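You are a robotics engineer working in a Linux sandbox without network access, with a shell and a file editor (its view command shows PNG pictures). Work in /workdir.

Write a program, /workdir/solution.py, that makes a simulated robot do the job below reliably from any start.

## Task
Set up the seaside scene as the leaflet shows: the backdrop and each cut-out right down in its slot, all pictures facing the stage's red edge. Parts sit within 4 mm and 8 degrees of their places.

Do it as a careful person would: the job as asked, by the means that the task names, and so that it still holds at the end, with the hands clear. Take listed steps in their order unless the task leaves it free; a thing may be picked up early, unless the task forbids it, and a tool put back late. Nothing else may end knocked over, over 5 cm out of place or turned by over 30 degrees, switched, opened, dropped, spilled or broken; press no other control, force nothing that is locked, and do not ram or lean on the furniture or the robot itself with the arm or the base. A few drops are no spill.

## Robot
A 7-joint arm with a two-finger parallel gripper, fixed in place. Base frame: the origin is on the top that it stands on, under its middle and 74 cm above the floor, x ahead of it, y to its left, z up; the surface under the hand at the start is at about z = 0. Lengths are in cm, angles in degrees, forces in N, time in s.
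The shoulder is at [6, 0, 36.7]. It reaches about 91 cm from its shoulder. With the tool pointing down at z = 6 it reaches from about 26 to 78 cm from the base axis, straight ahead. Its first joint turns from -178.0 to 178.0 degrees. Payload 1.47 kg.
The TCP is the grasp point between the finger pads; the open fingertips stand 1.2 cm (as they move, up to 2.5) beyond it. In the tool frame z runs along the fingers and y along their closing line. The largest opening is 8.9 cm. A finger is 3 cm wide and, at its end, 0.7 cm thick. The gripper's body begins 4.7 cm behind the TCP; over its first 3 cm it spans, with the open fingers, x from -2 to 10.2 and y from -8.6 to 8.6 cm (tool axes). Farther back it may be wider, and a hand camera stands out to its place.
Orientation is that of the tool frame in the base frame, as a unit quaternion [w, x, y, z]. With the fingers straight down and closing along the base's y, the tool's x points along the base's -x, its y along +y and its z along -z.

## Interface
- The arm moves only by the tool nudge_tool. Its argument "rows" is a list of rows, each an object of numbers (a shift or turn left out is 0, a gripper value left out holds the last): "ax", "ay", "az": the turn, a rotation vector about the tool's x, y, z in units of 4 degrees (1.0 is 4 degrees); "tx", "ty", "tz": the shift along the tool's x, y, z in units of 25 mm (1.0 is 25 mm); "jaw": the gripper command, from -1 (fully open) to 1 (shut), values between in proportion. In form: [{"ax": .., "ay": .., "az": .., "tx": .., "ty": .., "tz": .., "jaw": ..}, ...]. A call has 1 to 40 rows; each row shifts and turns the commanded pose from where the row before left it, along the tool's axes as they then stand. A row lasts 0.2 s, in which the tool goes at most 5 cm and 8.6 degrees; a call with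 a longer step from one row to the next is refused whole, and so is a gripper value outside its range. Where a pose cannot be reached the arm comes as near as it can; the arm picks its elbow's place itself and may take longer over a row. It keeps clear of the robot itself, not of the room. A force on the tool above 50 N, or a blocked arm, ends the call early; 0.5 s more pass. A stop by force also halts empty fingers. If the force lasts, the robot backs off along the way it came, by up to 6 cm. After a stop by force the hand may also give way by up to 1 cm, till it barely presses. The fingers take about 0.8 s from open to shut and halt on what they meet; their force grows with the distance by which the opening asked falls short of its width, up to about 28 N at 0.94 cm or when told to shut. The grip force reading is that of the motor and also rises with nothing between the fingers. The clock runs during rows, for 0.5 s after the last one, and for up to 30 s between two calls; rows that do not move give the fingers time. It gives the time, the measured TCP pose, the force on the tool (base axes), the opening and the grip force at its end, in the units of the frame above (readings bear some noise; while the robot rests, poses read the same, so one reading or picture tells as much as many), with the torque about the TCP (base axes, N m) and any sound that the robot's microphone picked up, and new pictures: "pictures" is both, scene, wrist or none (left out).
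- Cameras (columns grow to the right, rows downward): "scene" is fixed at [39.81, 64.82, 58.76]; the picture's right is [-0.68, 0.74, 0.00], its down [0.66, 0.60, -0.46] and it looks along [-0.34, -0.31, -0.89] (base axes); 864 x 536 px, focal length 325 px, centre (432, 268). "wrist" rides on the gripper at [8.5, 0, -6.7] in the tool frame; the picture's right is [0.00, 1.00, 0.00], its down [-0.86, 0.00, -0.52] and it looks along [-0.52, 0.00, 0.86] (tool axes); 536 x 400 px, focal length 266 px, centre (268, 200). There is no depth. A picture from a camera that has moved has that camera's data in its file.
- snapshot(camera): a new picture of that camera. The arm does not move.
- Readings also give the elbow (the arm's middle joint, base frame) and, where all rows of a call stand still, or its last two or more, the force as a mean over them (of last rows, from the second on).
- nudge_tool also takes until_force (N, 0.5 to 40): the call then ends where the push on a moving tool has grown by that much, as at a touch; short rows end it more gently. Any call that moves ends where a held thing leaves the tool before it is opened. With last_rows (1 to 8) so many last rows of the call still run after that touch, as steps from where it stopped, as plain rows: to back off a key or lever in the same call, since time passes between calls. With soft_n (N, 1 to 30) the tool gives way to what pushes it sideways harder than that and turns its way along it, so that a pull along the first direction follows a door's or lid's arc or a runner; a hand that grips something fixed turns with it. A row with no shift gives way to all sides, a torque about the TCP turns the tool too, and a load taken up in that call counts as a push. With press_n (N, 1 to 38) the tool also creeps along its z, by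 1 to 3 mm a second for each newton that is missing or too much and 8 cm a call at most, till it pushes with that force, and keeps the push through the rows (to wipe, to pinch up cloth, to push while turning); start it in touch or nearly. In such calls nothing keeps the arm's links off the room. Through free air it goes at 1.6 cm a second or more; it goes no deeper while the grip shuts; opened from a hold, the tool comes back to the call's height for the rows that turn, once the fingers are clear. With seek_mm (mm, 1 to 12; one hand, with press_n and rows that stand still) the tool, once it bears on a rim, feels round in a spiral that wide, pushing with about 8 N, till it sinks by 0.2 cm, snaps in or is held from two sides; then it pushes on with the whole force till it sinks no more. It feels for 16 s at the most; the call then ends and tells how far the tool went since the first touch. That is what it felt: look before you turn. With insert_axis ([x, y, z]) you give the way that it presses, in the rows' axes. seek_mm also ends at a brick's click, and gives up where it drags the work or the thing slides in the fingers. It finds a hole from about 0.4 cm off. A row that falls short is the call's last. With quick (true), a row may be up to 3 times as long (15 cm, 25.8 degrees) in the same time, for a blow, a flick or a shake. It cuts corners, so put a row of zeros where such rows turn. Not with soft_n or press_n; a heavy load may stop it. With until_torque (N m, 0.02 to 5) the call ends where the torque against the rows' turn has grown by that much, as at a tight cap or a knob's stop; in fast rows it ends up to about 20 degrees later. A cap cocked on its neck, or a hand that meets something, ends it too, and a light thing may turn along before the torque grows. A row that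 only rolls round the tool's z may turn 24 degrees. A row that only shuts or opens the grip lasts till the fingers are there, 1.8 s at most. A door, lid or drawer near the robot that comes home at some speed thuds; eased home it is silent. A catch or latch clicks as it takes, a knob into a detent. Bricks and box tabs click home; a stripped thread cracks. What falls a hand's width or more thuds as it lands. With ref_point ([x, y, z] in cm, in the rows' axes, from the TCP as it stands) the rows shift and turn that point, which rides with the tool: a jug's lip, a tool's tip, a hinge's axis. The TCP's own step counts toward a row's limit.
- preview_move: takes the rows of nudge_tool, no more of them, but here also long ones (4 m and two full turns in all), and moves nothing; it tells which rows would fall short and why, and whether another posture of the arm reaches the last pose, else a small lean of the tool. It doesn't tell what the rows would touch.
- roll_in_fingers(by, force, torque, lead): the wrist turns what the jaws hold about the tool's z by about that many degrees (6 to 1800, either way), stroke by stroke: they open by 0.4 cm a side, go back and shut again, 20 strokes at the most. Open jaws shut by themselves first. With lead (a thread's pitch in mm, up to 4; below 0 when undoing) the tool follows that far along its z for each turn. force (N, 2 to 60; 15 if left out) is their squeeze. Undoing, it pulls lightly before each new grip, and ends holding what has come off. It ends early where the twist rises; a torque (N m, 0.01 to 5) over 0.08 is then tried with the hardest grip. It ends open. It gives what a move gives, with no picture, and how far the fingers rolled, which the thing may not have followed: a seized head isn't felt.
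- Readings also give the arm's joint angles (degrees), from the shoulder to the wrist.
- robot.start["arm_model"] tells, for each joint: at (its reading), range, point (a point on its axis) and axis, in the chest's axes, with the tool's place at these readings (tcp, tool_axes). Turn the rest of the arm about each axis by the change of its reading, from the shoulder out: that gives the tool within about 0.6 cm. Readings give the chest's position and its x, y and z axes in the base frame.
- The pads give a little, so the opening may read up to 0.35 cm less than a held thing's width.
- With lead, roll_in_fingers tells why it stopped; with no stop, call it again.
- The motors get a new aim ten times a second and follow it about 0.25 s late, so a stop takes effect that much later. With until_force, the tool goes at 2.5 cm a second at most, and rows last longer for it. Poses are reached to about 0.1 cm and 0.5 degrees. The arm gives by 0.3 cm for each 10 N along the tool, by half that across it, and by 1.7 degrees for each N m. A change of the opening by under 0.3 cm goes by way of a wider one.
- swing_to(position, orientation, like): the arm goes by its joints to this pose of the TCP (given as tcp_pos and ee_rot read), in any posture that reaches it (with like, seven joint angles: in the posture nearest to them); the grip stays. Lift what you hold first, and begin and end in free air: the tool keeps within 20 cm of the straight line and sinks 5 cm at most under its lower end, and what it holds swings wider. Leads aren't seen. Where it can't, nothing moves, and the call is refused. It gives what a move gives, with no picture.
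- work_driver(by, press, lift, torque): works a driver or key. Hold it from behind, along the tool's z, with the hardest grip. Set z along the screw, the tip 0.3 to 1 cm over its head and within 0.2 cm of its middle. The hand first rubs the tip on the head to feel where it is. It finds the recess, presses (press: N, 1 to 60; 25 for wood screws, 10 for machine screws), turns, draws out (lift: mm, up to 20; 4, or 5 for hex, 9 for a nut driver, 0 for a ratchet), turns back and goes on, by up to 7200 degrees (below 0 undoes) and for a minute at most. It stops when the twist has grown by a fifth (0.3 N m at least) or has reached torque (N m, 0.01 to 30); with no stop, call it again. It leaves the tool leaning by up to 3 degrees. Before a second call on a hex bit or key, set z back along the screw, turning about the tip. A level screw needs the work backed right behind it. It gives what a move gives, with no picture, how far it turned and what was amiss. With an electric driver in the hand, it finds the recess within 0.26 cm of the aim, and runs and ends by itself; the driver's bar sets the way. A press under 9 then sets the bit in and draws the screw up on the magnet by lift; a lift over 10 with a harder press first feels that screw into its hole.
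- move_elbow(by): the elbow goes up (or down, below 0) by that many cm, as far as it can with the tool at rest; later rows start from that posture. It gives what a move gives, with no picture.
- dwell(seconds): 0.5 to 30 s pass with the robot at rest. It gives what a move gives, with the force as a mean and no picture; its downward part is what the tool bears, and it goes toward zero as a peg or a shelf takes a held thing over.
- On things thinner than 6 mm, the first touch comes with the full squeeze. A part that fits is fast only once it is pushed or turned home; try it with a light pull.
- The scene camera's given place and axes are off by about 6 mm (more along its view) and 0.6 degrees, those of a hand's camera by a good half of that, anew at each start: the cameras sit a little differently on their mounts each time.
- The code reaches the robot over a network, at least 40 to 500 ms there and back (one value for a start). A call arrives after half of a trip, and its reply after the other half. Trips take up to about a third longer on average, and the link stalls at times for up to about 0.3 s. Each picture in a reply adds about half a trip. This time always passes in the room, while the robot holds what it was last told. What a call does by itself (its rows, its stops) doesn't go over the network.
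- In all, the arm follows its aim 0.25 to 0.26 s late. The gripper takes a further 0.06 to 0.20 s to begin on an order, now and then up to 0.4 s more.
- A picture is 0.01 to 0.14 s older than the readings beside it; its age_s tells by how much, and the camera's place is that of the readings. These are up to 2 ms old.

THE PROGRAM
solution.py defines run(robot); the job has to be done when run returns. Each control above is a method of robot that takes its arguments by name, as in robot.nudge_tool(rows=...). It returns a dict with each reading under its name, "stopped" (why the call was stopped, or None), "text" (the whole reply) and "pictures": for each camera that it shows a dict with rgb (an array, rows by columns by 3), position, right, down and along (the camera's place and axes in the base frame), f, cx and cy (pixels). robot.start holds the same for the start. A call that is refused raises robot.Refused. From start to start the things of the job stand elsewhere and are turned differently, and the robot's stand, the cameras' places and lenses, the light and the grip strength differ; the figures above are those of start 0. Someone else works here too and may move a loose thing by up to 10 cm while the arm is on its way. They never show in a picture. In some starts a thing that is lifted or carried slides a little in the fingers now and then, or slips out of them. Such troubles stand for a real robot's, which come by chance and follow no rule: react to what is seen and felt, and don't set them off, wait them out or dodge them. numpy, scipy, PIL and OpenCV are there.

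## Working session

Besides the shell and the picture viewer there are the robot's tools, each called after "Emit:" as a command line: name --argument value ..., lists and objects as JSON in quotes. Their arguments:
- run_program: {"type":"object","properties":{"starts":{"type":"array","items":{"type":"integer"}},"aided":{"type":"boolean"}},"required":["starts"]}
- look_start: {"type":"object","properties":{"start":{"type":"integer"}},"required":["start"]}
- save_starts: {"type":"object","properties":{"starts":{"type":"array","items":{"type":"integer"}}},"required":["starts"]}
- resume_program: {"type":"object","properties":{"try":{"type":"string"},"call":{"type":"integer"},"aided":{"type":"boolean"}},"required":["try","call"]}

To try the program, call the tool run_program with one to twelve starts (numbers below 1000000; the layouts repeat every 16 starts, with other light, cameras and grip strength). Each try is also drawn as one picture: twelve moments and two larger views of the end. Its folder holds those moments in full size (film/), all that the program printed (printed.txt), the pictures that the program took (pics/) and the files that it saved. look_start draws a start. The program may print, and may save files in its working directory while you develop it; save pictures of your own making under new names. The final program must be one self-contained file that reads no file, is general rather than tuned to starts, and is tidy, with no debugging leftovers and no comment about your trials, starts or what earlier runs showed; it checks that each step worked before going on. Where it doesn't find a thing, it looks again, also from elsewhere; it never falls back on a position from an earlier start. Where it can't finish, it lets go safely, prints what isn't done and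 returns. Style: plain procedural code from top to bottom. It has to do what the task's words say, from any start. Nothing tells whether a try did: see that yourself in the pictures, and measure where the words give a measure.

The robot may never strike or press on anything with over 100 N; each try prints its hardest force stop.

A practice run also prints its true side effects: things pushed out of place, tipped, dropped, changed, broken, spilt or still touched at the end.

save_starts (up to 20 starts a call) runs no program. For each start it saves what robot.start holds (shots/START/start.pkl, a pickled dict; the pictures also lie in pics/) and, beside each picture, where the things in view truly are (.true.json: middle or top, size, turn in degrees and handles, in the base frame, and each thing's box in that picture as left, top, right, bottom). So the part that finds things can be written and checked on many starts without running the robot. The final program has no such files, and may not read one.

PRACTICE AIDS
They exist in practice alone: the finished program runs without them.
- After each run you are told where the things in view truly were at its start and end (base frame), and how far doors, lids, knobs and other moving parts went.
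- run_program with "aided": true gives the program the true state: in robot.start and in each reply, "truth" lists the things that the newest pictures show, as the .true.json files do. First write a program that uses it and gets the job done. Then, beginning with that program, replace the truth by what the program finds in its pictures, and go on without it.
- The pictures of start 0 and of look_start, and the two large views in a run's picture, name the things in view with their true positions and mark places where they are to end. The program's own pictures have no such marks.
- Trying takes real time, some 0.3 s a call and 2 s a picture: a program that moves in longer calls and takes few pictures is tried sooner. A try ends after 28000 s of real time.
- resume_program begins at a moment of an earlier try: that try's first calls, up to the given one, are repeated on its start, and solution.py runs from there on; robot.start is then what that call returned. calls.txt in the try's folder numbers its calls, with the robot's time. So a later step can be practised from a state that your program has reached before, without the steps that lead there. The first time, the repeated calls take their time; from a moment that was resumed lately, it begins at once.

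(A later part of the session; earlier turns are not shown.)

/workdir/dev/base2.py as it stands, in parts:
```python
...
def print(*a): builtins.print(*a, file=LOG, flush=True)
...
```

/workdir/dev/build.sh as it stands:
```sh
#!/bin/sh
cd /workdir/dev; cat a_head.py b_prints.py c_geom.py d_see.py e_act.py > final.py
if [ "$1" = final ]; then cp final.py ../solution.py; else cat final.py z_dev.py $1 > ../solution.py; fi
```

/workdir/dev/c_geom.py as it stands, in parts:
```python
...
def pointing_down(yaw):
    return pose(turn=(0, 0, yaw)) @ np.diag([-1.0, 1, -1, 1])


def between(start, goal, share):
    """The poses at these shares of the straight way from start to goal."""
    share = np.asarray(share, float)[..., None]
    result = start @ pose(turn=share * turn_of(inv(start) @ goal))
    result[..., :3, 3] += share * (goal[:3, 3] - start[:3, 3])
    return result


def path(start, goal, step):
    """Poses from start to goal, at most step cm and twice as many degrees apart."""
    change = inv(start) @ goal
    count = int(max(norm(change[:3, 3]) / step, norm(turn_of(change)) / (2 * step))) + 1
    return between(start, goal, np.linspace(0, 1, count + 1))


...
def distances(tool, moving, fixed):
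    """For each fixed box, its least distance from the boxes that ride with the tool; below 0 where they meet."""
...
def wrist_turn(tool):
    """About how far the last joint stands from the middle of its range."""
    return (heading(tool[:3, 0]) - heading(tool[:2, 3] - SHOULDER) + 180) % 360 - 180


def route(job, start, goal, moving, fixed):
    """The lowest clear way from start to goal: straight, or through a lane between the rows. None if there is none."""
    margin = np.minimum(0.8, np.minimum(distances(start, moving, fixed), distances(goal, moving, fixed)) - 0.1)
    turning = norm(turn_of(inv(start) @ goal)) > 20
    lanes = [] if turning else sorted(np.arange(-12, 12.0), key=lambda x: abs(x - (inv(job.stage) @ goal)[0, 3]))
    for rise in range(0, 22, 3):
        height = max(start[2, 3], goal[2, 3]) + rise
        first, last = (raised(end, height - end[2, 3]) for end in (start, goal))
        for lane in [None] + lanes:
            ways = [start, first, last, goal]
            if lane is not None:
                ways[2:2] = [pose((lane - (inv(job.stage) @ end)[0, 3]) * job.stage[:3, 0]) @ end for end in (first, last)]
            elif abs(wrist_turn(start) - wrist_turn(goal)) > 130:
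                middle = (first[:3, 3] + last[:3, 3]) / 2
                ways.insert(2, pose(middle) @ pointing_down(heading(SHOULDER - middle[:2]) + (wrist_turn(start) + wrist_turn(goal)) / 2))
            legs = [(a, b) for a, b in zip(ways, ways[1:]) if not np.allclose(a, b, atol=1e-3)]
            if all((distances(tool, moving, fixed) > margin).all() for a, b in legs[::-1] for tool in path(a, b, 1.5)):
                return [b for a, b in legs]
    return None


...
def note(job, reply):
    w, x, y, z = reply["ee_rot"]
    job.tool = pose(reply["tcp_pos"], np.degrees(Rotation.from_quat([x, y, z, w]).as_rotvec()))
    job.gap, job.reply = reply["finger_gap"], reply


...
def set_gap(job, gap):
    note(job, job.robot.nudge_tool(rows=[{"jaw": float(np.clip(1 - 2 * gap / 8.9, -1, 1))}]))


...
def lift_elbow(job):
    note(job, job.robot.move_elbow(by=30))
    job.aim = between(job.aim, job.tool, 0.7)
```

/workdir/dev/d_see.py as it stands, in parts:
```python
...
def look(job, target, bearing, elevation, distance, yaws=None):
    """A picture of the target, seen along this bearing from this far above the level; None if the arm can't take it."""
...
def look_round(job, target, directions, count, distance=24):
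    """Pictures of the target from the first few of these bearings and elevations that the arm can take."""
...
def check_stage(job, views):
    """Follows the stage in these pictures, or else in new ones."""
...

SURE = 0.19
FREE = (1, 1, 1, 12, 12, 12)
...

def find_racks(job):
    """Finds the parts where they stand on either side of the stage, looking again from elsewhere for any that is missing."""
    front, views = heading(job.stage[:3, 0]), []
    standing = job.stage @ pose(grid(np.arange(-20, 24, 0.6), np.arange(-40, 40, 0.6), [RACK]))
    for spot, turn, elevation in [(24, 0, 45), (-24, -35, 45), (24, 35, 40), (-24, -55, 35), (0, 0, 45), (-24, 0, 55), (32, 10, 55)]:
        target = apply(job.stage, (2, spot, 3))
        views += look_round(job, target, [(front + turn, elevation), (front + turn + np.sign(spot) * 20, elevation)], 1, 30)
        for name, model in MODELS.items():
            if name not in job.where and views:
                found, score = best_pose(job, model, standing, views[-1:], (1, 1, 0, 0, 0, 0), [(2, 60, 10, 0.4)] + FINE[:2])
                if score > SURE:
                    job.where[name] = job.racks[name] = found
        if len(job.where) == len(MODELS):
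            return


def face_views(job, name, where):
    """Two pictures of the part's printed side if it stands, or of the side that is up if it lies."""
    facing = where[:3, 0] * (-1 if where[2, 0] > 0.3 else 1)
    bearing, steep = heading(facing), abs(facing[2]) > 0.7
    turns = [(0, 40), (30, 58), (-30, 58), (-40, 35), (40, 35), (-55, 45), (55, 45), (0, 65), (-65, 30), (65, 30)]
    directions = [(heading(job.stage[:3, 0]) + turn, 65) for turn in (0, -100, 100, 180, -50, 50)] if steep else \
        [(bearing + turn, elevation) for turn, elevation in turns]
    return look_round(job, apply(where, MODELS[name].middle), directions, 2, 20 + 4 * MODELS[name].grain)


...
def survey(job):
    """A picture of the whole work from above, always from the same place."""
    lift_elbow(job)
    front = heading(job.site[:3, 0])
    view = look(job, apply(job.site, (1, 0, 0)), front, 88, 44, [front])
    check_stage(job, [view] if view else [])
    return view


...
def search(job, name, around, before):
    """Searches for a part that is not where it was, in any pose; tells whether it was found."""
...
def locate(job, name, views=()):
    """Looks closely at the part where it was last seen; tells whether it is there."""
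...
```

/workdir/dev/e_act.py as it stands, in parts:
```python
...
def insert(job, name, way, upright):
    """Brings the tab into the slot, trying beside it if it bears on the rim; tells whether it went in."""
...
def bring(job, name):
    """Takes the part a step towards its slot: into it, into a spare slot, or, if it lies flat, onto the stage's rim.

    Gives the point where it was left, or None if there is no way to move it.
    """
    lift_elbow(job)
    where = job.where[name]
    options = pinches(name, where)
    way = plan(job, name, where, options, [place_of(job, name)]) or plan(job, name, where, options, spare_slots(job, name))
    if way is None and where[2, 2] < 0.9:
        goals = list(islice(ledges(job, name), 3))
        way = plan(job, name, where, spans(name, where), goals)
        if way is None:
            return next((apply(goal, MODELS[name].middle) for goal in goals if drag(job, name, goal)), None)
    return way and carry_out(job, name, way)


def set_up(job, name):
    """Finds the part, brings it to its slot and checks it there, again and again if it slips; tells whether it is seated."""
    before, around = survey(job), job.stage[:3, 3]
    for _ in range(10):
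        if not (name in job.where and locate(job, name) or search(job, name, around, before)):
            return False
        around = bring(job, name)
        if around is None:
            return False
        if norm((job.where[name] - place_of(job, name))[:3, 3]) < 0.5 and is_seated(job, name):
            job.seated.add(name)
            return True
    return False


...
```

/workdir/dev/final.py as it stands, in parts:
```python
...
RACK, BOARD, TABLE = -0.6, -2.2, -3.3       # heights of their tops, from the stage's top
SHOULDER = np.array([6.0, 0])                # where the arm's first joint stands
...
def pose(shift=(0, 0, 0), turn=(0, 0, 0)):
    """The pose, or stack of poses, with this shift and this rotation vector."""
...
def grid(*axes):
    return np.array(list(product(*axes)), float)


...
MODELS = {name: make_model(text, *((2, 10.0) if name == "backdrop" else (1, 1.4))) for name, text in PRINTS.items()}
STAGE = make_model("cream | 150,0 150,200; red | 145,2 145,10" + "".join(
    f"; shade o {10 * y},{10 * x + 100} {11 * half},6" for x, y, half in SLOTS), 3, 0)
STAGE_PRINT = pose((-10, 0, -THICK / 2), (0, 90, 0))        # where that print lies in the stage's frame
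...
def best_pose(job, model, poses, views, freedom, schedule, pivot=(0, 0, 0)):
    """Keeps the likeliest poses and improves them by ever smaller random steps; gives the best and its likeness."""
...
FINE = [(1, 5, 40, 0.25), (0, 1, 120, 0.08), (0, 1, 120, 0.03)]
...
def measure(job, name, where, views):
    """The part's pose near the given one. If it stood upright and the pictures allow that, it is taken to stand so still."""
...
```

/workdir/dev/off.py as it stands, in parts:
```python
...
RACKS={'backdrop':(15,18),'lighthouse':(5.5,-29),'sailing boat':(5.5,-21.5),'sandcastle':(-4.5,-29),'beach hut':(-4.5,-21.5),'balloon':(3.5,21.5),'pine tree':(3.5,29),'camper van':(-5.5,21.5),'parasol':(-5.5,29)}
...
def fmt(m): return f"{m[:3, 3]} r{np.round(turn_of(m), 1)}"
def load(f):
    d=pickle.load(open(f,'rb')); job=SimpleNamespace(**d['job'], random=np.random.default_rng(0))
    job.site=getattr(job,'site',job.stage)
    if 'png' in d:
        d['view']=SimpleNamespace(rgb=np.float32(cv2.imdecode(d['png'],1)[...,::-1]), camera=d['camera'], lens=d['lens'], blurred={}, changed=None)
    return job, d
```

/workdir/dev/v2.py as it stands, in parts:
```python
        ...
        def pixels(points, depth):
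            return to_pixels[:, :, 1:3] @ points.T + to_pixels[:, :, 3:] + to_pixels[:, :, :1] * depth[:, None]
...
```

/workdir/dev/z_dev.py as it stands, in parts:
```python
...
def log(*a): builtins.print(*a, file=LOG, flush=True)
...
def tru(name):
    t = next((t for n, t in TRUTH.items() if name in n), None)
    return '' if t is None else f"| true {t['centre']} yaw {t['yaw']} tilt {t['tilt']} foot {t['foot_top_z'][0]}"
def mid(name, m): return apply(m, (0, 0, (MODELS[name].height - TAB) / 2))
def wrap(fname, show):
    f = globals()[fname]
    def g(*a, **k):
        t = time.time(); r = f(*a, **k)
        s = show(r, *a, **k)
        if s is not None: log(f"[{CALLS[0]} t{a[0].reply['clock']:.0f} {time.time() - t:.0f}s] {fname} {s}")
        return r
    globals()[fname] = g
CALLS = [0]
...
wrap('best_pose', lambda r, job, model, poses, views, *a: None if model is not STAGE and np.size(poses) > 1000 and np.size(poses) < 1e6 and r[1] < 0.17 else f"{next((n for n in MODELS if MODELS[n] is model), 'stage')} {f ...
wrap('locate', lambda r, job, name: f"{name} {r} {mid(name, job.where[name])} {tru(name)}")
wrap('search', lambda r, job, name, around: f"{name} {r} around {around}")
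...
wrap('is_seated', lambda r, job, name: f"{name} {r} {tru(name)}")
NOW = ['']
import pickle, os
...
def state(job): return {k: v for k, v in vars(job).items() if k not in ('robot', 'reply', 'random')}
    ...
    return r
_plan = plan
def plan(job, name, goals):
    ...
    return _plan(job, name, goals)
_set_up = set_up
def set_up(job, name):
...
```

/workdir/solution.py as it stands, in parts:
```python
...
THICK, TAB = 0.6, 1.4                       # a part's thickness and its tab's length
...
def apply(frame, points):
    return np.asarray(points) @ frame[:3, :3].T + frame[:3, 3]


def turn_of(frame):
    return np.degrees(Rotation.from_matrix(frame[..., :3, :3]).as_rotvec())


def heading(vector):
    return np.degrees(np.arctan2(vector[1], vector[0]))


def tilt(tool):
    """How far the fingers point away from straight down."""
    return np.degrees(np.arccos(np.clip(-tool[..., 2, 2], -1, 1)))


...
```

```bash
cd /workdir; cat > /tmp/s1.py <<'E'
from off import *
for run in ['017_start1','017_start7','017_start12','017_start19']:
    fs=sorted(glob.glob(f'/workdir/runs/{run}/view_*.pkl'))
    first=min(int(f[-8:-4]) for f in glob.glob(f'/workdir/runs/{run}/plan_*.pkl'))
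    jobf,_=load([f for f in fs if int(f[-8:-4])<=first][-1])
    print(run)
    for f in fs:
        if int(f[-8:-4])>first: break
        job,d=load(f)
        if not job.calibrated:
            if int(f[-8:-4])>0 and int(f[-8:-4])<9:
                view=d['view']; pixels = view.rgb[::4, ::4].reshape(-1, 3) + 1
                white = np.median(pixels[pixels.min(1) >= np.percentile(pixels.min(1), 80)], axis=0); job.tint = np.float32(white / white[1])
                places = grid(np.arange(-40, 41, 1.5), np.arange(-40, 41, 1.5), [0], np.arange(0, 360, 8))
                poses = pose(places[:, :3] + (25,40,3.3), places[:, 3:] * [0, 0, 1]) @ STAGE_PRINT
                t=time.time()
                found, score = best_pose(job, STAGE, poses, [view], (0, 1, 1, 4, 0, 0), [(2, 300, 12, 0.8), (1, 30, 30, 0.4), (0, 3, 60, 0.2)], STAGE.middle)
                print('  stage',f[-8:-4],fmt(found@inv(STAGE_PRINT)),round(score,3),f'{time.time()-t:.0f}s')
            continue
        standing = job.stage @ pose(grid(np.arange(-20, 24, 0.6), np.arange(-40, 40, 0.6), [RACK]))
        out=[]
        for name,model in MODELS.items():
            found, score = best_pose(job, model, standing, [d['view']], (1, 1, 0, 0, 0, 0), [(2, 60, 10, 0.4)] + FINE[:2])
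            err=norm((inv(job.stage)@found)[:2,3]-RACKS[name])
            out.append(f"{name[:5]}:{score:.2f}{'T' if err<0.5 else 'f'}")
        print('  ',f[-8:-4],' '.join(out))
E
time dev/py /tmp/s1.py
```

```text
017_start1
  stage 0005 [23.86 43.63  3.3 ] r[-0.   0.   0.4] 0.509 1s
  stage 0008 [24.   43.52  3.3 ] r[ 0.  0. -0.] 0.394 1s
   0023 backd:0.39T light:0.08f ballo:0.41T pine :0.31T saili:0.06f beach:0.06f campe:0.33T sandc:0.14f paras:0.31T
   0026 backd:0.05f light:0.27T ballo:0.04f pine :0.04f saili:0.26T beach:0.32T campe:0.05f sandc:0.19T paras:0.05f
   0029 backd:0.38T light:0.03f ballo:0.03f pine :0.05f saili:0.03f beach:0.07f campe:0.13f sandc:0.05f paras:0.03f
   0032 backd:0.46T light:0.03f ballo:0.02f pine :0.03f saili:0.04f beach:0.07f campe:0.08f sandc:0.05f paras:0.03f
017_start7
  stage 0005 [28.9  37.76  3.3 ] r[-0.  0.  0.] 0.587 1s
  stage 0008 [28.95 37.76  3.3 ] r[-0.  0.  0.] 0.375 1s
   0023 backd:0.45T light:0.07f ballo:0.46T pine :0.38T saili:0.07f beach:0.08f campe:0.43T sandc:0.14f paras:0.39T
   0026 backd:0.04f light:0.34T ballo:0.05f pine :0.04f saili:0.32T beach:0.40T campe:0.06f sandc:0.25T paras:0.05f
   0029 backd:0.40T light:0.04f ballo:0.03f pine :0.06f saili:0.03f beach:0.07f campe:0.13f sandc:0.05f paras:0.04f
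   0032 backd:0.50T light:0.02f ballo:0.03f pine :0.03f saili:0.05f beach:0.07f campe:0.08f sandc:0.06f paras:0.03f
017_start12
  stage 0005 [27.38 23.89  3.3 ] r[  -0.    0. -167.] 0.038 1s
  stage 0008 [24.08 43.29  3.3 ] r[-0.   0.   0.4] 0.368 1s
   0026 backd:0.39T light:0.08f ballo:0.49T pine :0.38T saili:0.06f beach:0.07f campe:0.43T sandc:0.14f paras:0.39T
   0029 backd:0.05f light:0.34T ballo:0.05f pine :0.04f saili:0.34T beach:0.42T campe:0.06f sandc:0.24T paras:0.05f
   0032 backd:0.43T light:0.06f ballo:0.13T pine :0.06f saili:0.04f beach:0.06f campe:0.16f sandc:0.05f paras:0.04f
   0035 backd:0.49T light:0.03f ballo:0.02f pine :0.04f saili:0.04f beach:0.07f campe:0.09f sandc:0.06f paras:0.03f
017_start19
  stage 0005 [49.98 44.44  3.3 ] r[  -0.     0.  -170.5] 0.053 1s
  stage 0008 [48.01 23.56  3.3 ] r[ -0.   -0.  100.5] 0.046 1s
   0029 backd:0.41T light:0.07f ballo:0.45T pine :0.38T saili:0.06f beach:0.09f campe:0.40T sandc:0.13f paras:0.39T
   0035 backd:0.05f light:0.37T ballo:0.05f pine :0.05f saili:0.30T beach:0.41T campe:0.08f sandc:0.27T paras:0.05f
   0038 backd:0.49T light:0.04f ballo:0.05f pine :0.06f saili:0.05f beach:0.06f campe:0.14f sandc:0.05f paras:0.04f
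   0041 backd:0.49T light:0.03f ballo:0.03f pine :0.04f saili:0.04f beach:0.06f campe:0.09f sandc:0.06f paras:0.03f
real	0m26.514s
user	0m26.204s
sys	0m0.496s
```

```bash
cd /workdir; head -12 runs/017_start19/log.txt | cut -c1-200; head -6 runs/017_start12/log.txt | cut -c1-200; cat > /tmp/s2.py <<'E'
from off import *
ims=[load(f'/workdir/runs/{r}/view_{n}.pkl')[1]['view'].rgb[...,::-1] for r,n in [('017_start19','0005'),('017_start19','0008'),('017_start12','0005'),('017_start1','0026')]]
cv2.imwrite('/tmp/m.png',np.vstack([np.hstack(ims[:2]),np.hstack(ims[2:])]))
E
dev/py /tmp/s2.py
```

```text
[5 t5 3s] look [41.78 16.72  3.3 ] b22 e85 d42 tcp [45.6  14.67 36.44]
[5 t5 1s] best_pose stage [ 65.36 -13.41   3.  ] r[ 87.2  55.7 -87.2] 0.152
[8 t10 4s] look [44.54 -6.41  3.3 ] b-8 e85 d42 tcp [47.8  -7.03 36.72]
[8 t10 1s] best_pose stage [ 66.3  -16.08   3.  ] r[-126.7    1.3  126.7] 0.149
[11 t15 5s] look [27.82 35.37  3.3 ] b52 e85 d42 tcp [32.31 32.23 36.22]
[11 t15 1s] best_pose stage [14.32 27.9   3.  ] r[-0. 90.  0.] 0.467
[14 t20 5s] look [24.32 27.9   3.3 ] b0 e85 d27 tcp [28.89 27.89 21.63]
[14 t20 1s] best_pose stage [14.31 28.02  3.  ] r[-0. 90.  0.] 0.481
[17 t23 4s] look [24.31 28.03  3.3 ] b25 e70 d27 tcp [24.25 28.03 22.15]
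[20 t27 4s] look [24.31 28.03  3.3 ] b-135 e72 d27 tcp [32.89 27.52 20.1 ]
[23 t32 4s] look [24.31 28.03  3.3 ] b-100 e68 d27 tcp [22.95 29.26 22.16]
[26 t35 3s] look [24.31 28.03  3.3 ] b-25 e60 d27 tcp [16.22 25.65 20.37]
[5 t5 3s] look [-11.18  43.59   3.3 ] b104 e85 d42 tcp [-4.31 42.43 35.9 ]
[5 t5 1s] best_pose stage [-16.54  69.33   3.  ] r[ 117.8   18.3 -117.8] 0.173
[8 t9 5s] look [12.12 43.34  3.3 ] b74 e85 d42 tcp [17.76 42.42 36.65]
[8 t9 1s] best_pose stage [14.1  43.25  3.  ] r[-0.4 90.   0.4] 0.481
[11 t13 4s] look [24.1  43.34  3.3 ] b1 e85 d27 tcp [29.11 43.18 21.32]
[11 t13 1s] best_pose stage [14.16 43.26  3.  ] r[-0.2 90.   0.2] 0.613[ WARN:0@0.842] global loadsave.cpp:1063 imwrite_ Unsupported depth image for selected encoder is fallbacked to CV_8U.
```

View /tmp/m.png

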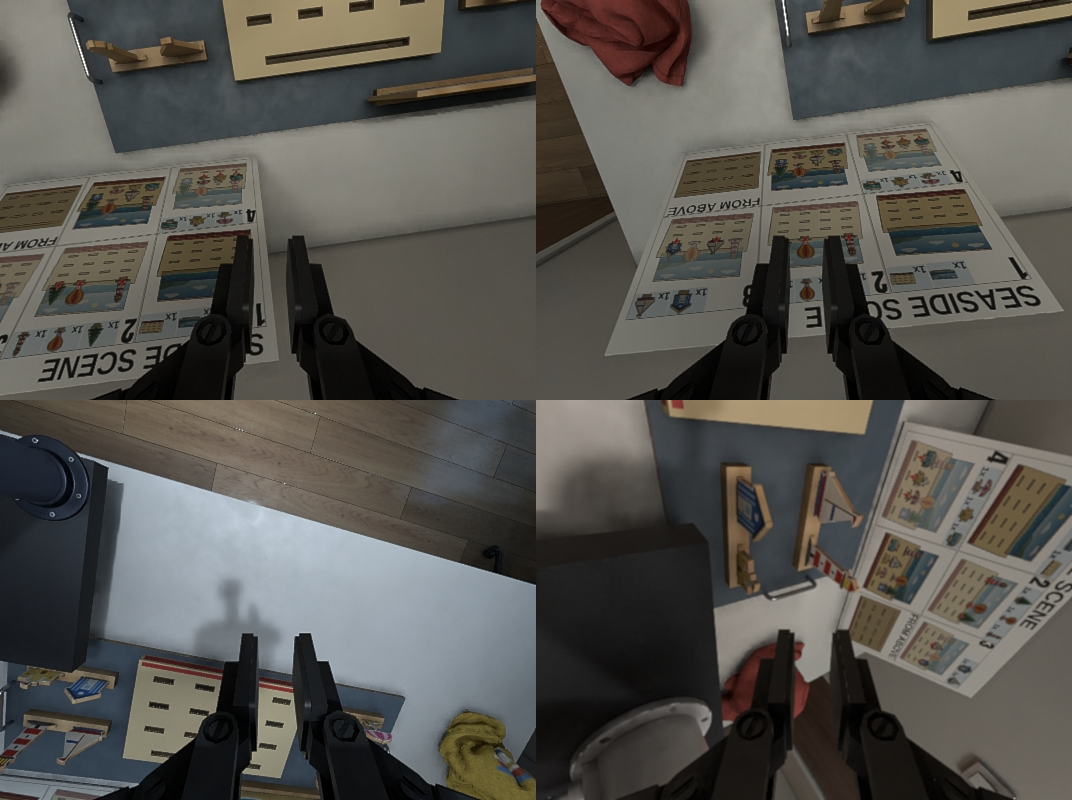

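```bash
cd /workdir; cat > /tmp/s3.py <<'E'
from off import *
for run in ['017_start1','017_start7','017_start12','017_start19']:
    fs=sorted(glob.glob(f'/workdir/runs/{run}/view_*.pkl'))
    out=[]
    for p in sorted(glob.glob(f'/workdir/runs/{run}/plan_*.pkl')):
        job,d=load(p); name=d['name']; n=int(p[-8:-4])
        views=[load(f)[1]['view'] for f in [f for f in fs if int(f[-8:-4])<=n][-2:]]
        found,score=measure(job,name,job.where[name],views)
        other=max(measure(job,o,job.where[name],views)[1] for o in MODELS if o!=name and o!='backdrop')
        out.append(f"{name[:5]}:{score:.2f}/{other:.2f}")
    print(run,' '.join(out))
E
time dev/py /tmp/s3.py
```

```text
017_start1 backd:0.46/0.11 backd:0.50/0.12 backd:0.50/0.11 backd:0.50/0.10 pine :0.33/0.06 ballo:0.46/0.08 light:0.31/0.06 beach:0.28/0.07 saili:0.30/0.04 sandc:0.11/0.06 sandc:0.09/0.07 sandc:0.09/0.06 paras:0.36/0.14 campe:0.39/0.07
017_start7 backd:0.54/0.10 pine :0.40/0.06 ballo:0.53/0.07 light:0.38/0.07 beach:0.51/0.10 saili:0.41/0.07 sandc:0.11/0.11 paras:0.45/0.13 campe:0.44/0.07
017_start12 backd:0.56/0.14 pine :0.40/0.06 ballo:0.55/0.09 light:0.47/0.07 beach:0.34/0.08 saili:0.39/0.06 saili:0.08/0.07 sandc:0.09/0.08 paras:0.43/0.14 campe:0.50/0.07 campe:0.27/0.06 campe:0.33/0.05 campe:0.24/0.07 campe:0.27/0.07 campe:0.24/0.07 campe:0.24/0.07 campe:0.24/0.06
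017_start19 backd:0.60/0.12 backd:0.47/0.14 pine :0.40/0.06 ballo:0.52/0.08 light:0.48/0.07 light:0.40/0.05 beach:0.33/0.07 saili:0.35/0.06 sandc:0.14/0.09 paras:0.41/0.13 campe:0.50/0.07
real	3m25.922s
user	3m25.878s
sys	0m0.164s
```

```bash
cd /workdir; python3 - <<'E'
p='dev/d_see.py'; s=open(p).read()
s=s.replace("SURE = 0.19","SURE = 0.18")
old=s[s.index("def find_racks"):s.index("def face_views")]
new='''def find_racks(job):
    """Finds the parts where they stand on either side of the stage, looking again from elsewhere for any that is in doubt."""
    front, scores = heading(job.stage[:3, 0]), dict.fromkeys(MODELS, SURE)
    standing = job.stage @ pose(grid(np.arange(-20, 24, 0.6), np.arange(-40, 40, 0.6), [RACK]))
    for spot, turn, elevation in [(24, 0, 45), (-24, -35, 45), (-26, -20, 60), (24, 35, 40), (0, 0, 45), (-24, -55, 35), (32, 10, 55)]:
        directions = [(front + turn, elevation), (front + turn + np.sign(spot) * 20, elevation)]
        for view, name in product(look_round(job, apply(job.stage, (2, spot, 3)), directions, 1, 30), MODELS):
            found, score = best_pose(job, MODELS[name], standing, [view], (1, 1, 0, 0, 0, 0), [(2, 60, 10, 0.4)] + FINE[:2])
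            if score > scores[name]:
                scores[name], job.where[name], job.racks[name] = score, found, found
        if min(scores.values()) > 1.15 * SURE:
            return


'''
s=s.replace(old,new)
open(p,'w').write(s)

p='dev/z_dev.py'; s=open(p).read()
a=s.index("wrap('locate'"); b=s.index("NOW = ['']")
s=s[:a]+'''wrap('locate', lambda r, job, name, *a: f"{name} {r} {mid(name, job.where[name])} {fmt(inv(job.stage) @ job.where[name])} {tru(name)}")
wrap('search', lambda r, job, name, around, before: f"{name} {r} around {around} {tru(name)}")
wrap('plan', lambda r, job, name, where, options, goals: f"{name} {len(options)} opts {len(goals)} goals " + ('NONE' if r is None else f"grip {inv(r.held)[:3, 3]} kind {np.array(r.kind)} w {r.width:.1f} tilt {tilt(r.take):.0f} depth {r.depth} goal {fmt(inv(job.stage) @ r.goal)} carry {[np.round(w[:3, 3], 1).tolist() for w in r.carrying]}"))
wrap('take', lambda r, job, way: f"{r} gap {job.gap} {tru(NOW[0])}")
wrap('lower', lambda r, job, way, part, *a: f"{fmt(r)} gap {job.gap} F {job.reply['contact_force']}")
wrap('feel_tab', lambda r, job, model, way, slot: f"FELT tab {apply(job.tool @ way.held, (0, 0, -TAB))} mid {mid(NOW[0], job.tool @ way.held)} r{turn_of(job.tool @ way.held)} {tru(NOW[0])}")
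wrap('push_in', lambda r, job, way, slot: f"depth {r:.2f} of {way.depth} gap {job.gap}")
wrap('wiggle', lambda r, job: f"F {job.reply['contact_force']}")
wrap('insert', lambda r, job, name, way, upright: f"{name} {r}")
wrap('drag', lambda r, job, name, goal: f"{name} {r} {fmt(inv(job.stage) @ goal)}")
wrap('bring', lambda r, job, name: f"{name} {r}")
wrap('survey', lambda r, job: f"{r is not None}")
wrap('is_seated', lambda r, job, name: f"{name} {r} {tru(name)}")
'''+s[b:]
a=s.index("_plan = plan"); b=s.index("_set_up = set_up")
s=s[:a]+'''_bring = bring
def bring(job, name):
    pickle.dump(dict(job=state(job), name=name), open(f'plan_{CALLS[0]:04d}.pkl', 'wb'))
    return _bring(job, name)
'''+s[b:]
open(p,'w').write(s)
E
dev/build.sh; python3 -c "
import ast;ast.parse(open('/workdir/solution.py').read())"; cat dev/brief.sh
```

```text
#!/bin/sh
# brief.sh run_dir : compact view of a log
grep -v -e preview -e ' look ' -e best_pose -e 'fit_stage True' -e '=====' -e 'RESULT.*True' -e 'take .* True' -e 'insert .* True' $1/log.txt | sed -e 's/stopped in row.*//' -e 's/ carry .*//' -e 's/  */ /g' | cut -c1-${2:-200}
```

Emit:
run_program --starts '[3,12]' --aided true

```text
start 3: the program ran to its end; ended at 839 s after 1220 calls; force stops 0; side effects: none; picture: runs/018_start3/film.png
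truly, at the start (base frame, cm): seaside backdrop middle [39.0, 46.0, 8.5], turned -90.0 degrees; lighthouse cut-out middle [29.5, -1.0, 6.8], turned -90.0 degrees; balloon cut-out middle [27.5, 49.5, 6.7], turned -90.0 degrees; pine tree cut-out middle [27.5, 57.0, 6.4], turned -90.0 degrees; sailing boat cut-out middle [29.5, 6.6, 5.5], turned -90.0 degrees; beach hut cut-out middle [19.5, 6.5, 5.0], turned -90.0 degrees; camper van cut-out middle [18.5, 49.5, 4.1], turned -90.0 degrees; sandcastle cut-out middle [19.5, -1.0, 4.2], turned -90.0 degrees; parasol cut-out middle [18.5, 57.0, 4.7], turned -90.0 degrees; slotted stage middle [24.0, 28.0, 2.2], turned -90.0 degrees; cut-out board middle [27.5, 28.0, 2.1], turned -90.0 degrees
truly, at the end (base frame, cm): seaside backdrop middle [32.0, 28.0, 9.1], turned -90.0 degrees; lighthouse cut-out middle [27.0, 38.4, 7.4], turned -90.0 degrees; balloon cut-out middle [27.0, 24.5, 7.3], turned -90.0 degrees; pine tree cut-out middle [27.0, 17.5, 7.0], turned -90.0 degrees; sailing boat cut-out middle [22.0, 31.5, 6.1], turned -90.0 degrees; beach hut cut-out middle [22.0, 17.5, 5.6], turned -90.0 degrees; camper van cut-out middle [17.0, 38.5, 4.7], turned -90.0 degrees; sandcastle cut-out middle [17.0, 31.5, 4.8], turned -90.0 degrees; parasol cut-out middle [17.0, 24.5, 5.3], turned -90.0 degrees; slotted stage middle [24.0, 28.0, 2.2], turned -90.0 degrees; cut-out board middle [27.5, 28.0, 2.1], turned -90.0 degrees
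The scene is set up.

start 12: the program ran to its end; ended at 588 s after 504 calls; force stops 0; side effects: none; picture: runs/018_start12/film.png
truly, at the start (base frame, cm): seaside backdrop middle [39.0, 61.0, 8.5], turned -90.0 degrees; lighthouse cut-out middle [29.5, 14.0, 6.8], turned -90.0 degrees; balloon cut-out middle [27.5, 64.5, 6.7], turned -90.0 degrees; pine tree cut-out middle [27.5, 72.0, 6.4], turned -90.0 degrees; sailing boat cut-out middle [29.5, 21.6, 5.5], turned -90.0 degrees; beach hut cut-out middle [19.5, 21.5, 5.0], turned -90.0 degrees; camper van cut-out middle [18.5, 64.5, 4.1], turned -90.0 degrees; sandcastle cut-out middle [19.5, 14.0, 4.2], turned -90.0 degrees; parasol cut-out middle [18.5, 72.0, 4.7], turned -90.0 degrees
truly, at the end (base frame, cm): seaside backdrop middle [31.9, 43.1, 9.1], turned -90.0 degrees; lighthouse cut-out middle [26.9, 53.5, 7.4], turned -90.0 degrees; balloon cut-out middle [26.7, 39.5, 7.3], turned -90.0 degrees; pine tree cut-out middle [26.9, 32.5, 7.0], turned -90.0 degrees; sailing boat cut-out middle [21.9, 46.6, 6.1], turned -90.0 degrees; beach hut cut-out middle [22.0, 32.5, 5.6], turned -90.0 degrees; camper van cut-out middle [16.8, 53.6, 4.7], turned -90.0 degrees; sandcastle cut-out middle [16.9, 46.5, 4.8], turned -90.0 degrees; parasol cut-out middle [16.9, 39.5, 5.3], turned -90.0 degrees; slotted stage middle [23.9, 43.0, 2.2], turned -90.0 degrees; cut-out board middle [27.5, 43.0, 2.1], turned -90.0 degrees
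The scene is set up.
```

```bash
cd /workdir; grep -v -e preview -e ' look ' -e best_pose -e 'fit_stage True' -e '=====' -e 'RESULT.*True' -e ' lower ' -e STOP -e survey -e 'bring ' -e 'take True' runs/018_start12/log.txt | sed -e 's/ carry .*//' -e 's/  */ /g' | cut -c1-150 | head -70; echo; grep -c preview runs/018_start3/log.txt;  grep -e 'plan ' -e push_in -e wiggle runs/018_start3/log.txt | sed -e 's/ carry .*//' -e 's/  */ /g' | cut -c1-150
```

```text
[42 t48 10s] locate backdrop True [38.96 61.05 8.53] [15.1 17.99 -0.6 ] r[-0. -0. 0.] | true [39.0, 61.0, 8.5] yaw -90.0 tilt 0 foot 1.3
[45 t50 1s] plan backdrop 2064 opts 1 goals grip [ 0. 0. 11.6] kind [ 0 -90 0] w 0.6 tilt 0 depth 1.4 goal [ 8. -0. 0.] r[-0. -0. -0.]
[63 t77 6s] wiggle F [1.1, 0.0, -0.4]
[64 t78 16s] push_in depth 1.42 of 1.4 gap 0.6
[64 t78 19s] insert backdrop True
[76 t92 7s] is_seated backdrop True | true [32.0, 43.1, 9.1] yaw -90.0 tilt 0 foot 1.9
[87 t105 8s] locate pine tree True [27.45 72.06 6.48] [ 3.6 29.01 -0.6 ] r[-0. -0. -0.1] | true [27.5, 72.0, 6.4] yaw -90.0 tilt 0 foot 1.3
[94 t106 7s] plan pine tree 3900 opts 1 goals grip [ 0. -0.12 9.24] kind [ 12 -90 0] w 0.6 tilt 12 depth 0.65 goal [ 3. -10.5 0. ] r[-0. -0. -0.]
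[111 t136 5s] push_in depth 0.62 of 0.65 gap 0.61
[111 t136 7s] insert pine tree True
[123 t149 7s] is_seated pine tree True | true [27.0, 32.5, 7.0] yaw -90.0 tilt 0 foot 1.9
[133 t162 8s] locate balloon True [27.42 64.55 6.76] [ 3.51 21.47 -0.6 ] r[-0. -0. 0.1] | true [27.5, 64.5, 6.7] yaw -90.0 tilt 0 foot 1.3
[136 t164 2s] plan balloon 3714 opts 1 goals grip [0. 0. 9.05] kind [ 0 -90 0] w 0.6 tilt 0 depth 0.65 goal [ 3. -3.5 0. ] r[ 0. -0. 0.]
[152 t191 5s] wiggle F [0.3, -0.3, 5.0]
[153 t192 13s] push_in depth 0.37 of 0.65 gap 0.62
[160 t203 11s] feel_tab FELT tab [25.58 39.3 5.04] mid [25.61 40.4 10.36] r[-11.68 0.33 0.16] | true [25.6, 40.3, 10.3] yaw -90.0 tilt 12 foot 4.4
[166 t210 6s] push_in depth 0.68 of 0.65 gap 0.62
[166 t210 35s] insert balloon True
[178 t223 7s] is_seated balloon True | true [26.8, 39.5, 7.3] yaw -90.0 tilt 2 foot 1.9
[189 t235 8s] locate lighthouse True [29.47 14.02 6.88] [ 5.57 -29.03 -0.6 ] r[-0. -0. -0.] | true [29.5, 14.0, 6.8] yaw -90.0 tilt 0 foot 1.3
[192 t238 2s] plan lighthouse 4476 opts 1 goals grip [0. 0. 9.05] kind [ 0 -90 0] w 0.6 tilt 0 depth 0.65 goal [ 3. 10.5 0. ] r[ 0. -0. 0.]
[209 t268 8s] wiggle F [1.3, -0.8, -0.5]
[210 t269 15s] push_in depth 0.70 of 0.65 gap 0.61
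[210 t269 17s] insert lighthouse True
[222 t283 8s] is_seated lighthouse True | true [27.0, 53.5, 7.4] yaw -90.0 tilt 0 foot 1.9
[233 t294 8s] locate beach hut True [19.41 21.52 5.03] [ -4.51 -21.51 -0.6 ] r[-0. 0. -0.] | true [19.5, 21.5, 5.0] yaw -90.0 tilt 0 foot 1.3
[236 t296 1s] plan beach hut 3702 opts 1 goals grip [0. 0. 4.85] kind [ 0 -90 0] w 0.6 tilt 0 depth 0.65 goal [ -2. -10.5 0. ] r[0. 0. 0.]
[254 t324 8s] wiggle F [0.4, 0.1, 0.5]
[255 t325 19s] push_in depth 0.57 of 0.65 gap 0.59
[255 t325 22s] insert beach hut True
[267 t338 6s] is_seated beach hut True | true [22.0, 32.5, 5.6] yaw -90.0 tilt 0 foot 1.9
[277 t350 7s] locate sailing boat True [29.45 21.51 5.58] [ 5.55 -21.56 -0.6 ] r[-0. -0. -0.] | true [29.5, 21.6, 5.5] yaw -90.0 tilt 0 foot 1.3
[280 t352 1s] plan sailing boat 3438 opts 1 goals grip [0. 0. 5.7] kind [ 0 -90 0] w 0.6 tilt 0 depth 1.4 goal [-2. 3.5 0. ] r[ 0. -0. -0.]
[298 t382 8s] wiggle F [-0.4, -1.4, 7.7]
[299 t383 20s] push_in depth 0.72 of 1.4 gap 0.6
[306 t394 17s] feel_tab FELT tab [20.65 46.45 5. ] mid [20.67 47.4 9.14] r[-12.87 0.24 -0.08] | true [20.7, 47.5, 9.1] yaw -90.0 tilt 14 foot 4.3
[311 t401 8s] push_in depth 1.38 of 1.4 gap 0.6
[311 t401 52s] insert sailing boat True
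[323 t414 7s] is_seated sailing boat True | true [22.0, 46.6, 6.1] yaw -90.0 tilt 0 foot 1.9
[341 t427 11s] locate sandcastle True [19.47 14. 4.28] [ -4.42 -29.08 -0.6 ] r[-0. -0. 0.] | true [19.5, 14.0, 4.2] yaw -90.0 tilt 0 foot 1.3
[346 t430 4s] plan sandcastle 3264 opts 1 goals grip [0. 0. 3.35] kind [ 0 -90 0] w 0.6 tilt 0 depth 0.85 goal [-7. 3.5 0. ] r[-0. -0. -0.]
[361 t458 8s] wiggle F [0.3, -0.4, -0.7]
[362 t458 14s] push_in depth 0.90 of 0.85 gap 0.61
[362 t458 16s] insert sandcastle True
[374 t473 7s] is_seated sandcastle True | true [17.0, 46.5, 4.8] yaw -90.0 tilt 0 foot 1.9
[426 t488 24s] locate parasol True [18.46 72.05 4.78] [-5.4 28.94 -0.6 ] r[-0. -0. 0.1] | true [18.5, 72.0, 4.7] yaw -90.0 tilt 0 foot 1.3
[432 t490 4s] plan parasol 3492 opts 1 goals grip [ 0. -0.12 4.59] kind [ 12 -90 0] w 0.6 tilt 12 depth 1.4 goal [-7. -3.5 0. ] r[ 0. -0. -0.]
[449 t516 6s] push_in depth 1.32 of 1.4 gap 0.61
[449 t516 8s] insert parasol True
[461 t529 7s] is_seated parasol True | true [17.0, 39.5, 5.3] yaw -90.0 tilt 0 foot 1.9
[471 t543 8s] locate camper van True [18.39 64.48 4.11] [-5.49 21.43 -0.6 ] r[-0. -0. 0.] | true [18.5, 64.5, 4.1] yaw -90.0 tilt 0 foot 1.3
[474 t544 1s] plan camper van 3198 opts 1 goals grip [0. 0. 3.] kind [ 0 -90 0] w 0.6 tilt 0 depth 1.4 goal [-7. 10.5 0. ] r[0. 0. 0.]
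[490 t570 6s] wiggle F [0.1, -2.0, -0.4]
[491 t572 14s] push_in depth 1.35 of 1.4 gap 0.58
[491 t572 16s] insert camper van True
[503 t586 8s] is_seated camper van True | true [16.8, 53.6, 4.7] yaw -90.0 tilt 0 foot 1.9

576
[42 t47 1s] plan backdrop 2064 opts 1 goals grip [ 0. 5.4 11.6] kind [ 0 -90 0] w 0.6 tilt 0 depth 1.4 goal [8. 0. 0.] r[-0. -0. -0.]
[57 t71 7s] push_in depth 1.32 of 1.4 gap 0.62
[82 t100 2s] plan pine tree 3900 opts 1 goals grip [0. 0. 9.] kind [ 0 -90 0] w 0.6 tilt 0 depth 0.65 goal [ 3. -10.5 0. ] r[ 0. 0. -0.]
[101 t129 7s] push_in depth 0.58 of 0.65 gap 0.58
[129 t160 2s] plan balloon 3714 opts 1 goals grip [0. 0. 9.05] kind [ 0 -90 0] w 0.6 tilt 0 depth 0.65 goal [ 3. -3.5 0. ] r[ 0. 0. -0.]
[144 t184 7s] push_in depth 0.59 of 0.65 gap 0.6
[280 t224 82s] plan lighthouse 4476 opts 1 goals NONE
[343 t224 48s] plan lighthouse 4476 opts 26 goals grip [0. 0.42 8.37] kind [-45 90 0] w 0.6 tilt 45 depth 1.1 goal [ -2. -10.5 0. ] r[ 0. -0. -0.]
[358 t283 7s] push_in depth 1.14 of 1.1 gap 0.58
[384 t302 3s] plan lighthouse 4476 opts 1 goals grip [-0. -0. 9.05] kind [ 0 90 0] w 0.6 tilt 0 depth 0.65 goal [ 3. 10.5 0. ] r[0. 0. 0.]
[400 t325 8s] push_in depth 0.64 of 0.65 gap 0.62
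[454 t358 5s] plan beach hut 3702 opts 1 goals grip [-0. 0.12 5.09] kind [-12 -90 0] w 0.6 tilt 12 depth 0.65 goal [ -2. -10.5 0. ] r[-0. 0. -0.]
[468 t382 6s] push_in depth 0.68 of 0.65 gap 0.6
[513 t415 7s] plan sailing boat 3438 opts 1 goals grip [-0. 0.12 5.69] kind [-12 -90 0] w 0.6 tilt 12 depth 1.4 goal [-2. 3.5 0. ] r[-0. -0. 0.]
[532 t447 10s] push_in depth 1.38 of 1.4 gap 0.59
[692 t482 86s] plan sandcastle 3264 opts 1 goals NONE
[754 t482 49s] plan sandcastle 3264 opts 26 goals grip [-0. -0.24 3.55] kind [ 24 -90 4] w 0.6 tilt 24 depth 1.4 goal [ 5.53 -28.97 -0.6 ] r[0. 0. 0.]
[772 t539 8s] push_in depth 1.39 of 1.4 gap 0.6
[998 t558 116s] plan sandcastle 3264 opts 1 goals NONE
[1000 t558 1s] plan sandcastle 3264 opts 26 goals grip [-0. -0. 3.1] kind [ 0 90 0] w 0.6 tilt 0 depth 1.4 goal [ 5.55 -21.52 -0.6 ] r[0. 0. 0.]
[1014 t620 4s] push_in depth -0.79 of 1.4 gap 0.59
[1027 t637 10s] push_in depth 1.37 of 1.4 gap 0.59
[1099 t666 33s] plan sandcastle 3264 opts 1 goals grip [-0. -0.86 3.8 ] kind [-24 -90 0] w 0.6 tilt 24 depth 0.85 goal [-7. 3.5 0. ] r[-0. -0. 0.]
[1117 t701 8s] push_in depth 0.89 of 0.85 gap 0.59
[1143 t731 2s] plan parasol 3492 opts 1 goals grip [0. 0. 4.1] kind [ 0 -90 0] w 0.6 tilt 0 depth 1.4 goal [-7. -3.5 0. ] r[-0. -0. 0.]
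[1162 t760 14s] push_in depth 1.28 of 1.4 gap 0.58
[1190 t792 2s] plan camper van 3198 opts 1 goals grip [0. 0. 3.] kind [ 0 -90 0] w 0.6 tilt 0 depth 1.4 goal [-7. 10.5 0. ] r[-0. 0. 0.]
[1206 t820 9s] wiggle F [-1.5, -0.3, -1.0]
[1207 t822 21s] push_in depth 1.43 of 1.4 gap 0.61
```

```bash
cd /workdir; awk '/===== lighthouse/,/plan lighthouse/' runs/018_start3/log.txt | cut -c1-220 | awk 'NR<14 || NR%8==0' | head -40;  awk '/===== sandcastle/,/plan sandcastle/' runs/018_start3/log.txt | grep preview | cut -c1-220 | awk 'NR%12==0' | head -20
```

```text
===== lighthouse
[162 t205 4s] look [25.02 27.97  3.33] b-0 e88 d44 tcp [30.02 28.08 38.02]
[162 t205 0s] fit_stage True [24.06 27.96  3.33] r[ 0.  0. -0.]  | true [24.0, 28.0, 2.2] yaw -
[162 t205 5s] survey True
      preview would fall short: row 15, 16, 17, 18, 19 (row 15: the arm would meet the robot's body; short by 0.3 cm and 4.0 degrees; no clear p
      preview would fall short: row 14, 15, 16, 17, 18 (row 14: the arm would meet the robot's body; short by 0.7 cm and 8.0 degrees; no clear p
      preview would fall short: row 3, 4, 5, 6 (row 3: the arm would meet the robot's body; short by 5.3 cm and 9.0 degrees; no clear posture re
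      preview would fall short: row 14, 15, 16, 17 (row 14: the arm would meet the robot's body; short by 0.9 cm and 12.0 degrees; no clear post
[166 t205 5s] look [29.59 -1.07  7.58] b-0 e40 d24 NONE
      preview would fall short: row 13, 14, 15, 16 (row 13: the arm would meet the robot's body; short by 2.2 cm and 22.0 degrees; no clear post
      preview would fall short: row 14, 15, 16, 17 (row 14: the arm would meet the robot's body; short by 0.9 cm and 10.0 degrees; no clear post
      preview would fall short: row 3, 4, 5 (row 3: the arm would meet the robot's body; short by 7.5 cm and 12.0 degrees; no clear posture reac
      preview would fall short: row 13, 14, 15, 16, 17 (row 13: the arm would meet the robot's body; short by 1.7 cm and 20.0 degrees; no clear 
      preview would fall short: row 2, 3, 4, 5, 6, 7, 8, 9, 10 (row 2: joint 2, 7 at its end (1 is at the shoulder); short by 0.3 cm and 19.0 de
      preview would fall short: row 3, 4, 5, 6, 7, 8 (row 3: joint 2, 7 at its end (1 is at the shoulder); short by 1.0 cm and 9.0 degrees; anot
      preview would fall short: row 3, 4, 5, 6, 7, 8, 9, 10, 11, 12 (row 3: joint 2, 7 at its end (1 is at the shoulder); short by 0.4 cm and 9.
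      preview would fall short: row 3, 4, 5, 6, 7, 8, 9, 10, 11, 12 (row 3: joint 2, 7 at its end (1 is at the shoulder); short by 0.4 cm and 9.
      preview would fall short: row 3, 4, 5, 6, 7, 8, 9, 10, 11, 12 (row 3: joint 2, 7 at its end (1 is at the shoulder); short by 0.3 cm and 8.
      preview would fall short: row 3, 4, 5, 6, 7, 8, 9, 10, 11, 12 (row 3: joint 2, 7 at its end (1 is at the shoulder); short by 0.4 cm and 10
      preview would fall short: row 3, 4, 5, 6, 7, 8, 9, 10, 11, 12 (row 3: joint 2, 7 at its end (1 is at the shoulder); short by 0.4 cm and 8.
      preview would fall short: row 4, 5, 6, 7, 8 (row 4: joint 2, 7 at its end (1 is at the shoulder); short by 0.6 cm and 6.0 degrees; another
      preview would fall short: row 2, 3, 4, 5, 6, 7, 8 (row 2: joint 2, 7 at its end (1 is at the shoulder); short by 0.3 cm and 3.0 degrees; a
      preview would fall short: row 2, 3, 4, 5, 6, 7, 8 (row 2: joint 2, 7 at its end (1 is at the shoulder); short by 0.5 cm and 3.0 degrees; a
      preview would fall short: row 3, 4, 5, 6, 7, 8, 9, 10, 11, 12 (row 3: joint 2, 7 at its end (1 is at the shoulder); short by 0.2 cm and 7.
      preview would fall short: row 3, 4, 5, 6, 7, 8, 9, 10, 11, 12 (row 3: joint 2, 7 at its end (1 is at the shoulder); short by 0.6 cm and 11
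      preview would fall short: row 7 (row 7: joint 7 at its end (1 is at the shoulder); short by 0.6 cm and 1.0 degrees; another posture of the
      preview would fall short: row 13, 14, 15, 16, 17 (row 13: the arm would meet the robot's body; short by 0.8 cm and 9.0 degrees; no clear p
      preview would fall short: row 3, 4, 5 (row 3: the arm would meet the robot's body; short by 6.1 cm and 12.0 degrees; no clear posture reac
      preview would fall short: row 4, 5, 6, 7, 8 (row 4: joint 2, 4 at its end (1 is at the shoulder); short by 1.2 cm and 12.0 degrees; no cle
      preview would fall short: row 6, 7, 8, 13, 14, 15, 16 (row 6: joint 2, 4 at its end (1 is at the shoulder); short by 0.3 cm and 4.0 degree
      preview would fall short: row 6, 7, 8, 9, 10, 11, 14, 15, 16 (row 6: joint 2, 4 at its end (1 is at the shoulder); short by 0.2 cm and 4.0
      preview would fall short: row 6, 7, 13, 14, 15, 16 (row 6: joint 2, 4 at its end (1 is at the shoulder); short by 0.3 cm and 6.0 degrees; 
      preview would fall short: row 7, 8 (row 7: the arm would meet the robot's body; short by 1.4 cm and 0.0 degrees; another posture of the ar
      preview would fall short: row 7, 8, 9 (row 7: the arm would meet the robot's body; short by 4.7 cm and 0.0 degrees; no clear posture reach
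      preview would fall short: row 6, 7 (row 6: the arm would meet the robot's body; short by 3.6 cm and 0.0 degrees; another posture of the ar
      preview would fall short: row 6, 7, 8 (row 6: the arm would meet the robot's body; short by 4.6 cm and 0.0 degrees; no clear posture reach
      preview would fall short: row 6 (row 6: joint 2, 4 at its end (1 is at the shoulder); short by 0.5 cm and 8.0 degrees; another posture of 
```

```bash
cd /workdir; python3 - <<'E'
p='dev/c_geom.py'; s=open(p).read()
s=s.replace('''    turning = norm(turn_of(inv(start) @ goal)) > 20
''','''
    def is_clear(tool):
        berth = min(22, *(norm(end[:2, 3] - SHOULDER) + norm((tool - end)[:2, 3]) / 2 for end in (start, goal))) - 1.5
        return norm(tool[:2, 3] - SHOULDER) > berth and (distances(tool, moving, fixed) > margin).all()

    turning = norm(turn_of(inv(start) @ goal)) > 20
''')
s=s.replace('''            if all((distances(tool, moving, fixed) > margin).all() for a, b in legs[::-1] for tool in path(a, b, 1.5)):''','''            if all(is_clear(tool) for a, b in legs[::-1] for tool in path(a, b, 1.5)):''')
s=s.replace('''    turning = norm(turn_of(inv(start) @ goal)) > 20
    lanes = [] if turning else sorted(np.arange(-12, 12.0), key=lambda x: abs(x - (inv(job.stage) @ goal)[0, 3]))
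''','''    turning = norm(turn_of(inv(start) @ goal)) > 20
    lanes = sorted((0, 6) if turning else np.arange(-12, 12.0), key=lambda x: abs(x - (inv(job.stage) @ goal)[0, 3]))
''')
s=s.replace('''            if lane is not None:
                ways[2:2] = [pose((lane - (inv(job.stage) @ end)[0, 3]) * job.stage[:3, 0]) @ end for end in (first, last)]
            elif abs(wrist_turn(start) - wrist_turn(goal)) > 130:
                middle = (first[:3, 3] + last[:3, 3]) / 2
                ways.insert(2, pose(middle) @ pointing_down(heading(SHOULDER - middle[:2]) + (wrist_turn(start) + wrist_turn(goal)) / 2))
''','''            if lane is not None:
                ways[2:2] = [pose((lane - (inv(job.stage) @ end)[0, 3]) * job.stage[:3, 0]) @ end for end in (first, last)]
            if abs(wrist_turn(start) - wrist_turn(goal)) > 130:
                half = len(ways) // 2
                middle = (ways[half - 1] + ways[half])[:3, 3] / 2
                ways.insert(half, pose(middle) @ pointing_down(heading(SHOULDER - middle[:2]) + (wrist_turn(start) + wrist_turn(goal)) / 2))
''')
open(p,'w').write(s)

p='dev/d_see.py'; s=open(p).read()
s=s.replace('''    """A picture of the whole work from above, always from the same place."""
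    lift_elbow(job)
    front = heading(job.site[:3, 0])
    view = look(job, apply(job.site, (1, 0, 0)), front, 88, 44, [front])
    check_stage(job, [view] if view else [])
    return view
''','''    """A picture of the whole work from above, always from the same place, which leaves the arm in an easy posture."""
    front = heading(job.site[:3, 0])
    for _ in range(2):
        lift_elbow(job)
        view = look(job, apply(job.site, (1, 0, 0)), front, 88, 44, [front])
        if view:
            break
        look(job, job.site[:3, 3], front, 80, 36)
    check_stage(job, [view] if view else [])
    lift_elbow(job)
    return view
''')
open(p,'w').write(s)

p='dev/e_act.py'; s=open(p).read()
s=s.replace('''    lift_elbow(job)
    where = job.where[name]
    options''','''    where = job.where[name]
    options''')
s=s.replace('''    before, around = survey(job), job.stage[:3, 3]
    for _ in range(10):
        if not (name in job.where and locate(job, name) or search(job, name, around, before)):
            return False
        around = bring(job, name)
''','''    before, around = None, job.stage[:3, 3]
    for _ in range(10):
        if not (name in job.where and locate(job, name) or search(job, name, around, before)):
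            return False
        view = survey(job)
        before, around = before or view, bring(job, name)
''')
open(p,'w').write(s)
E
cat > dev/exp_drop2.py <<'E'

# ======== practice: drop each part once on its way
DROPPED = set()
RNG = [None]
SKIP = ()
_follow = follow
_carry_out = carry_out
CARRY = [None]
def carry_out(job, name, way):
    CARRY[0] = way.carrying
    return _carry_out(job, name, way)
def follow(job, ways, step=4.0):
    name = NOW[0]
    if ways is CARRY[0] and name not in DROPPED and name not in SKIP:
        DROPPED.add(name)
        if RNG[0] is None: RNG[0] = np.random.default_rng(int(abs(job.mount[:3, 3]).sum() * 1e6))
        poses = [job.aim] + list(ways)
        lens = [norm((a - b)[:3, 3]) for a, b in zip(poses, poses[1:])]
        at = RNG[0].uniform(0, 1) * sum(lens); i = 0
        while at > lens[i]: at -= lens[i]; i += 1
        _follow(job, poses[1:i + 1] + [between(poses[i], poses[i + 1], at / lens[i])], step)
        set_gap(job, 1.1); note(job, job.robot.dwell(seconds=0.5)); set_gap(job, 0)
        log('DROP', name, 'at', apply(inv(job.stage), job.tool[:3, 3]), 'gap', job.gap)
        return _follow(job, poses[i + 1:], step)
    return _follow(job, ways, step)
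_set_up2 = set_up
def set_up(job, name):
    _set_up2(job, name); return True
E
dev/build.sh exp_drop2.py
```

```text
(no output)
```

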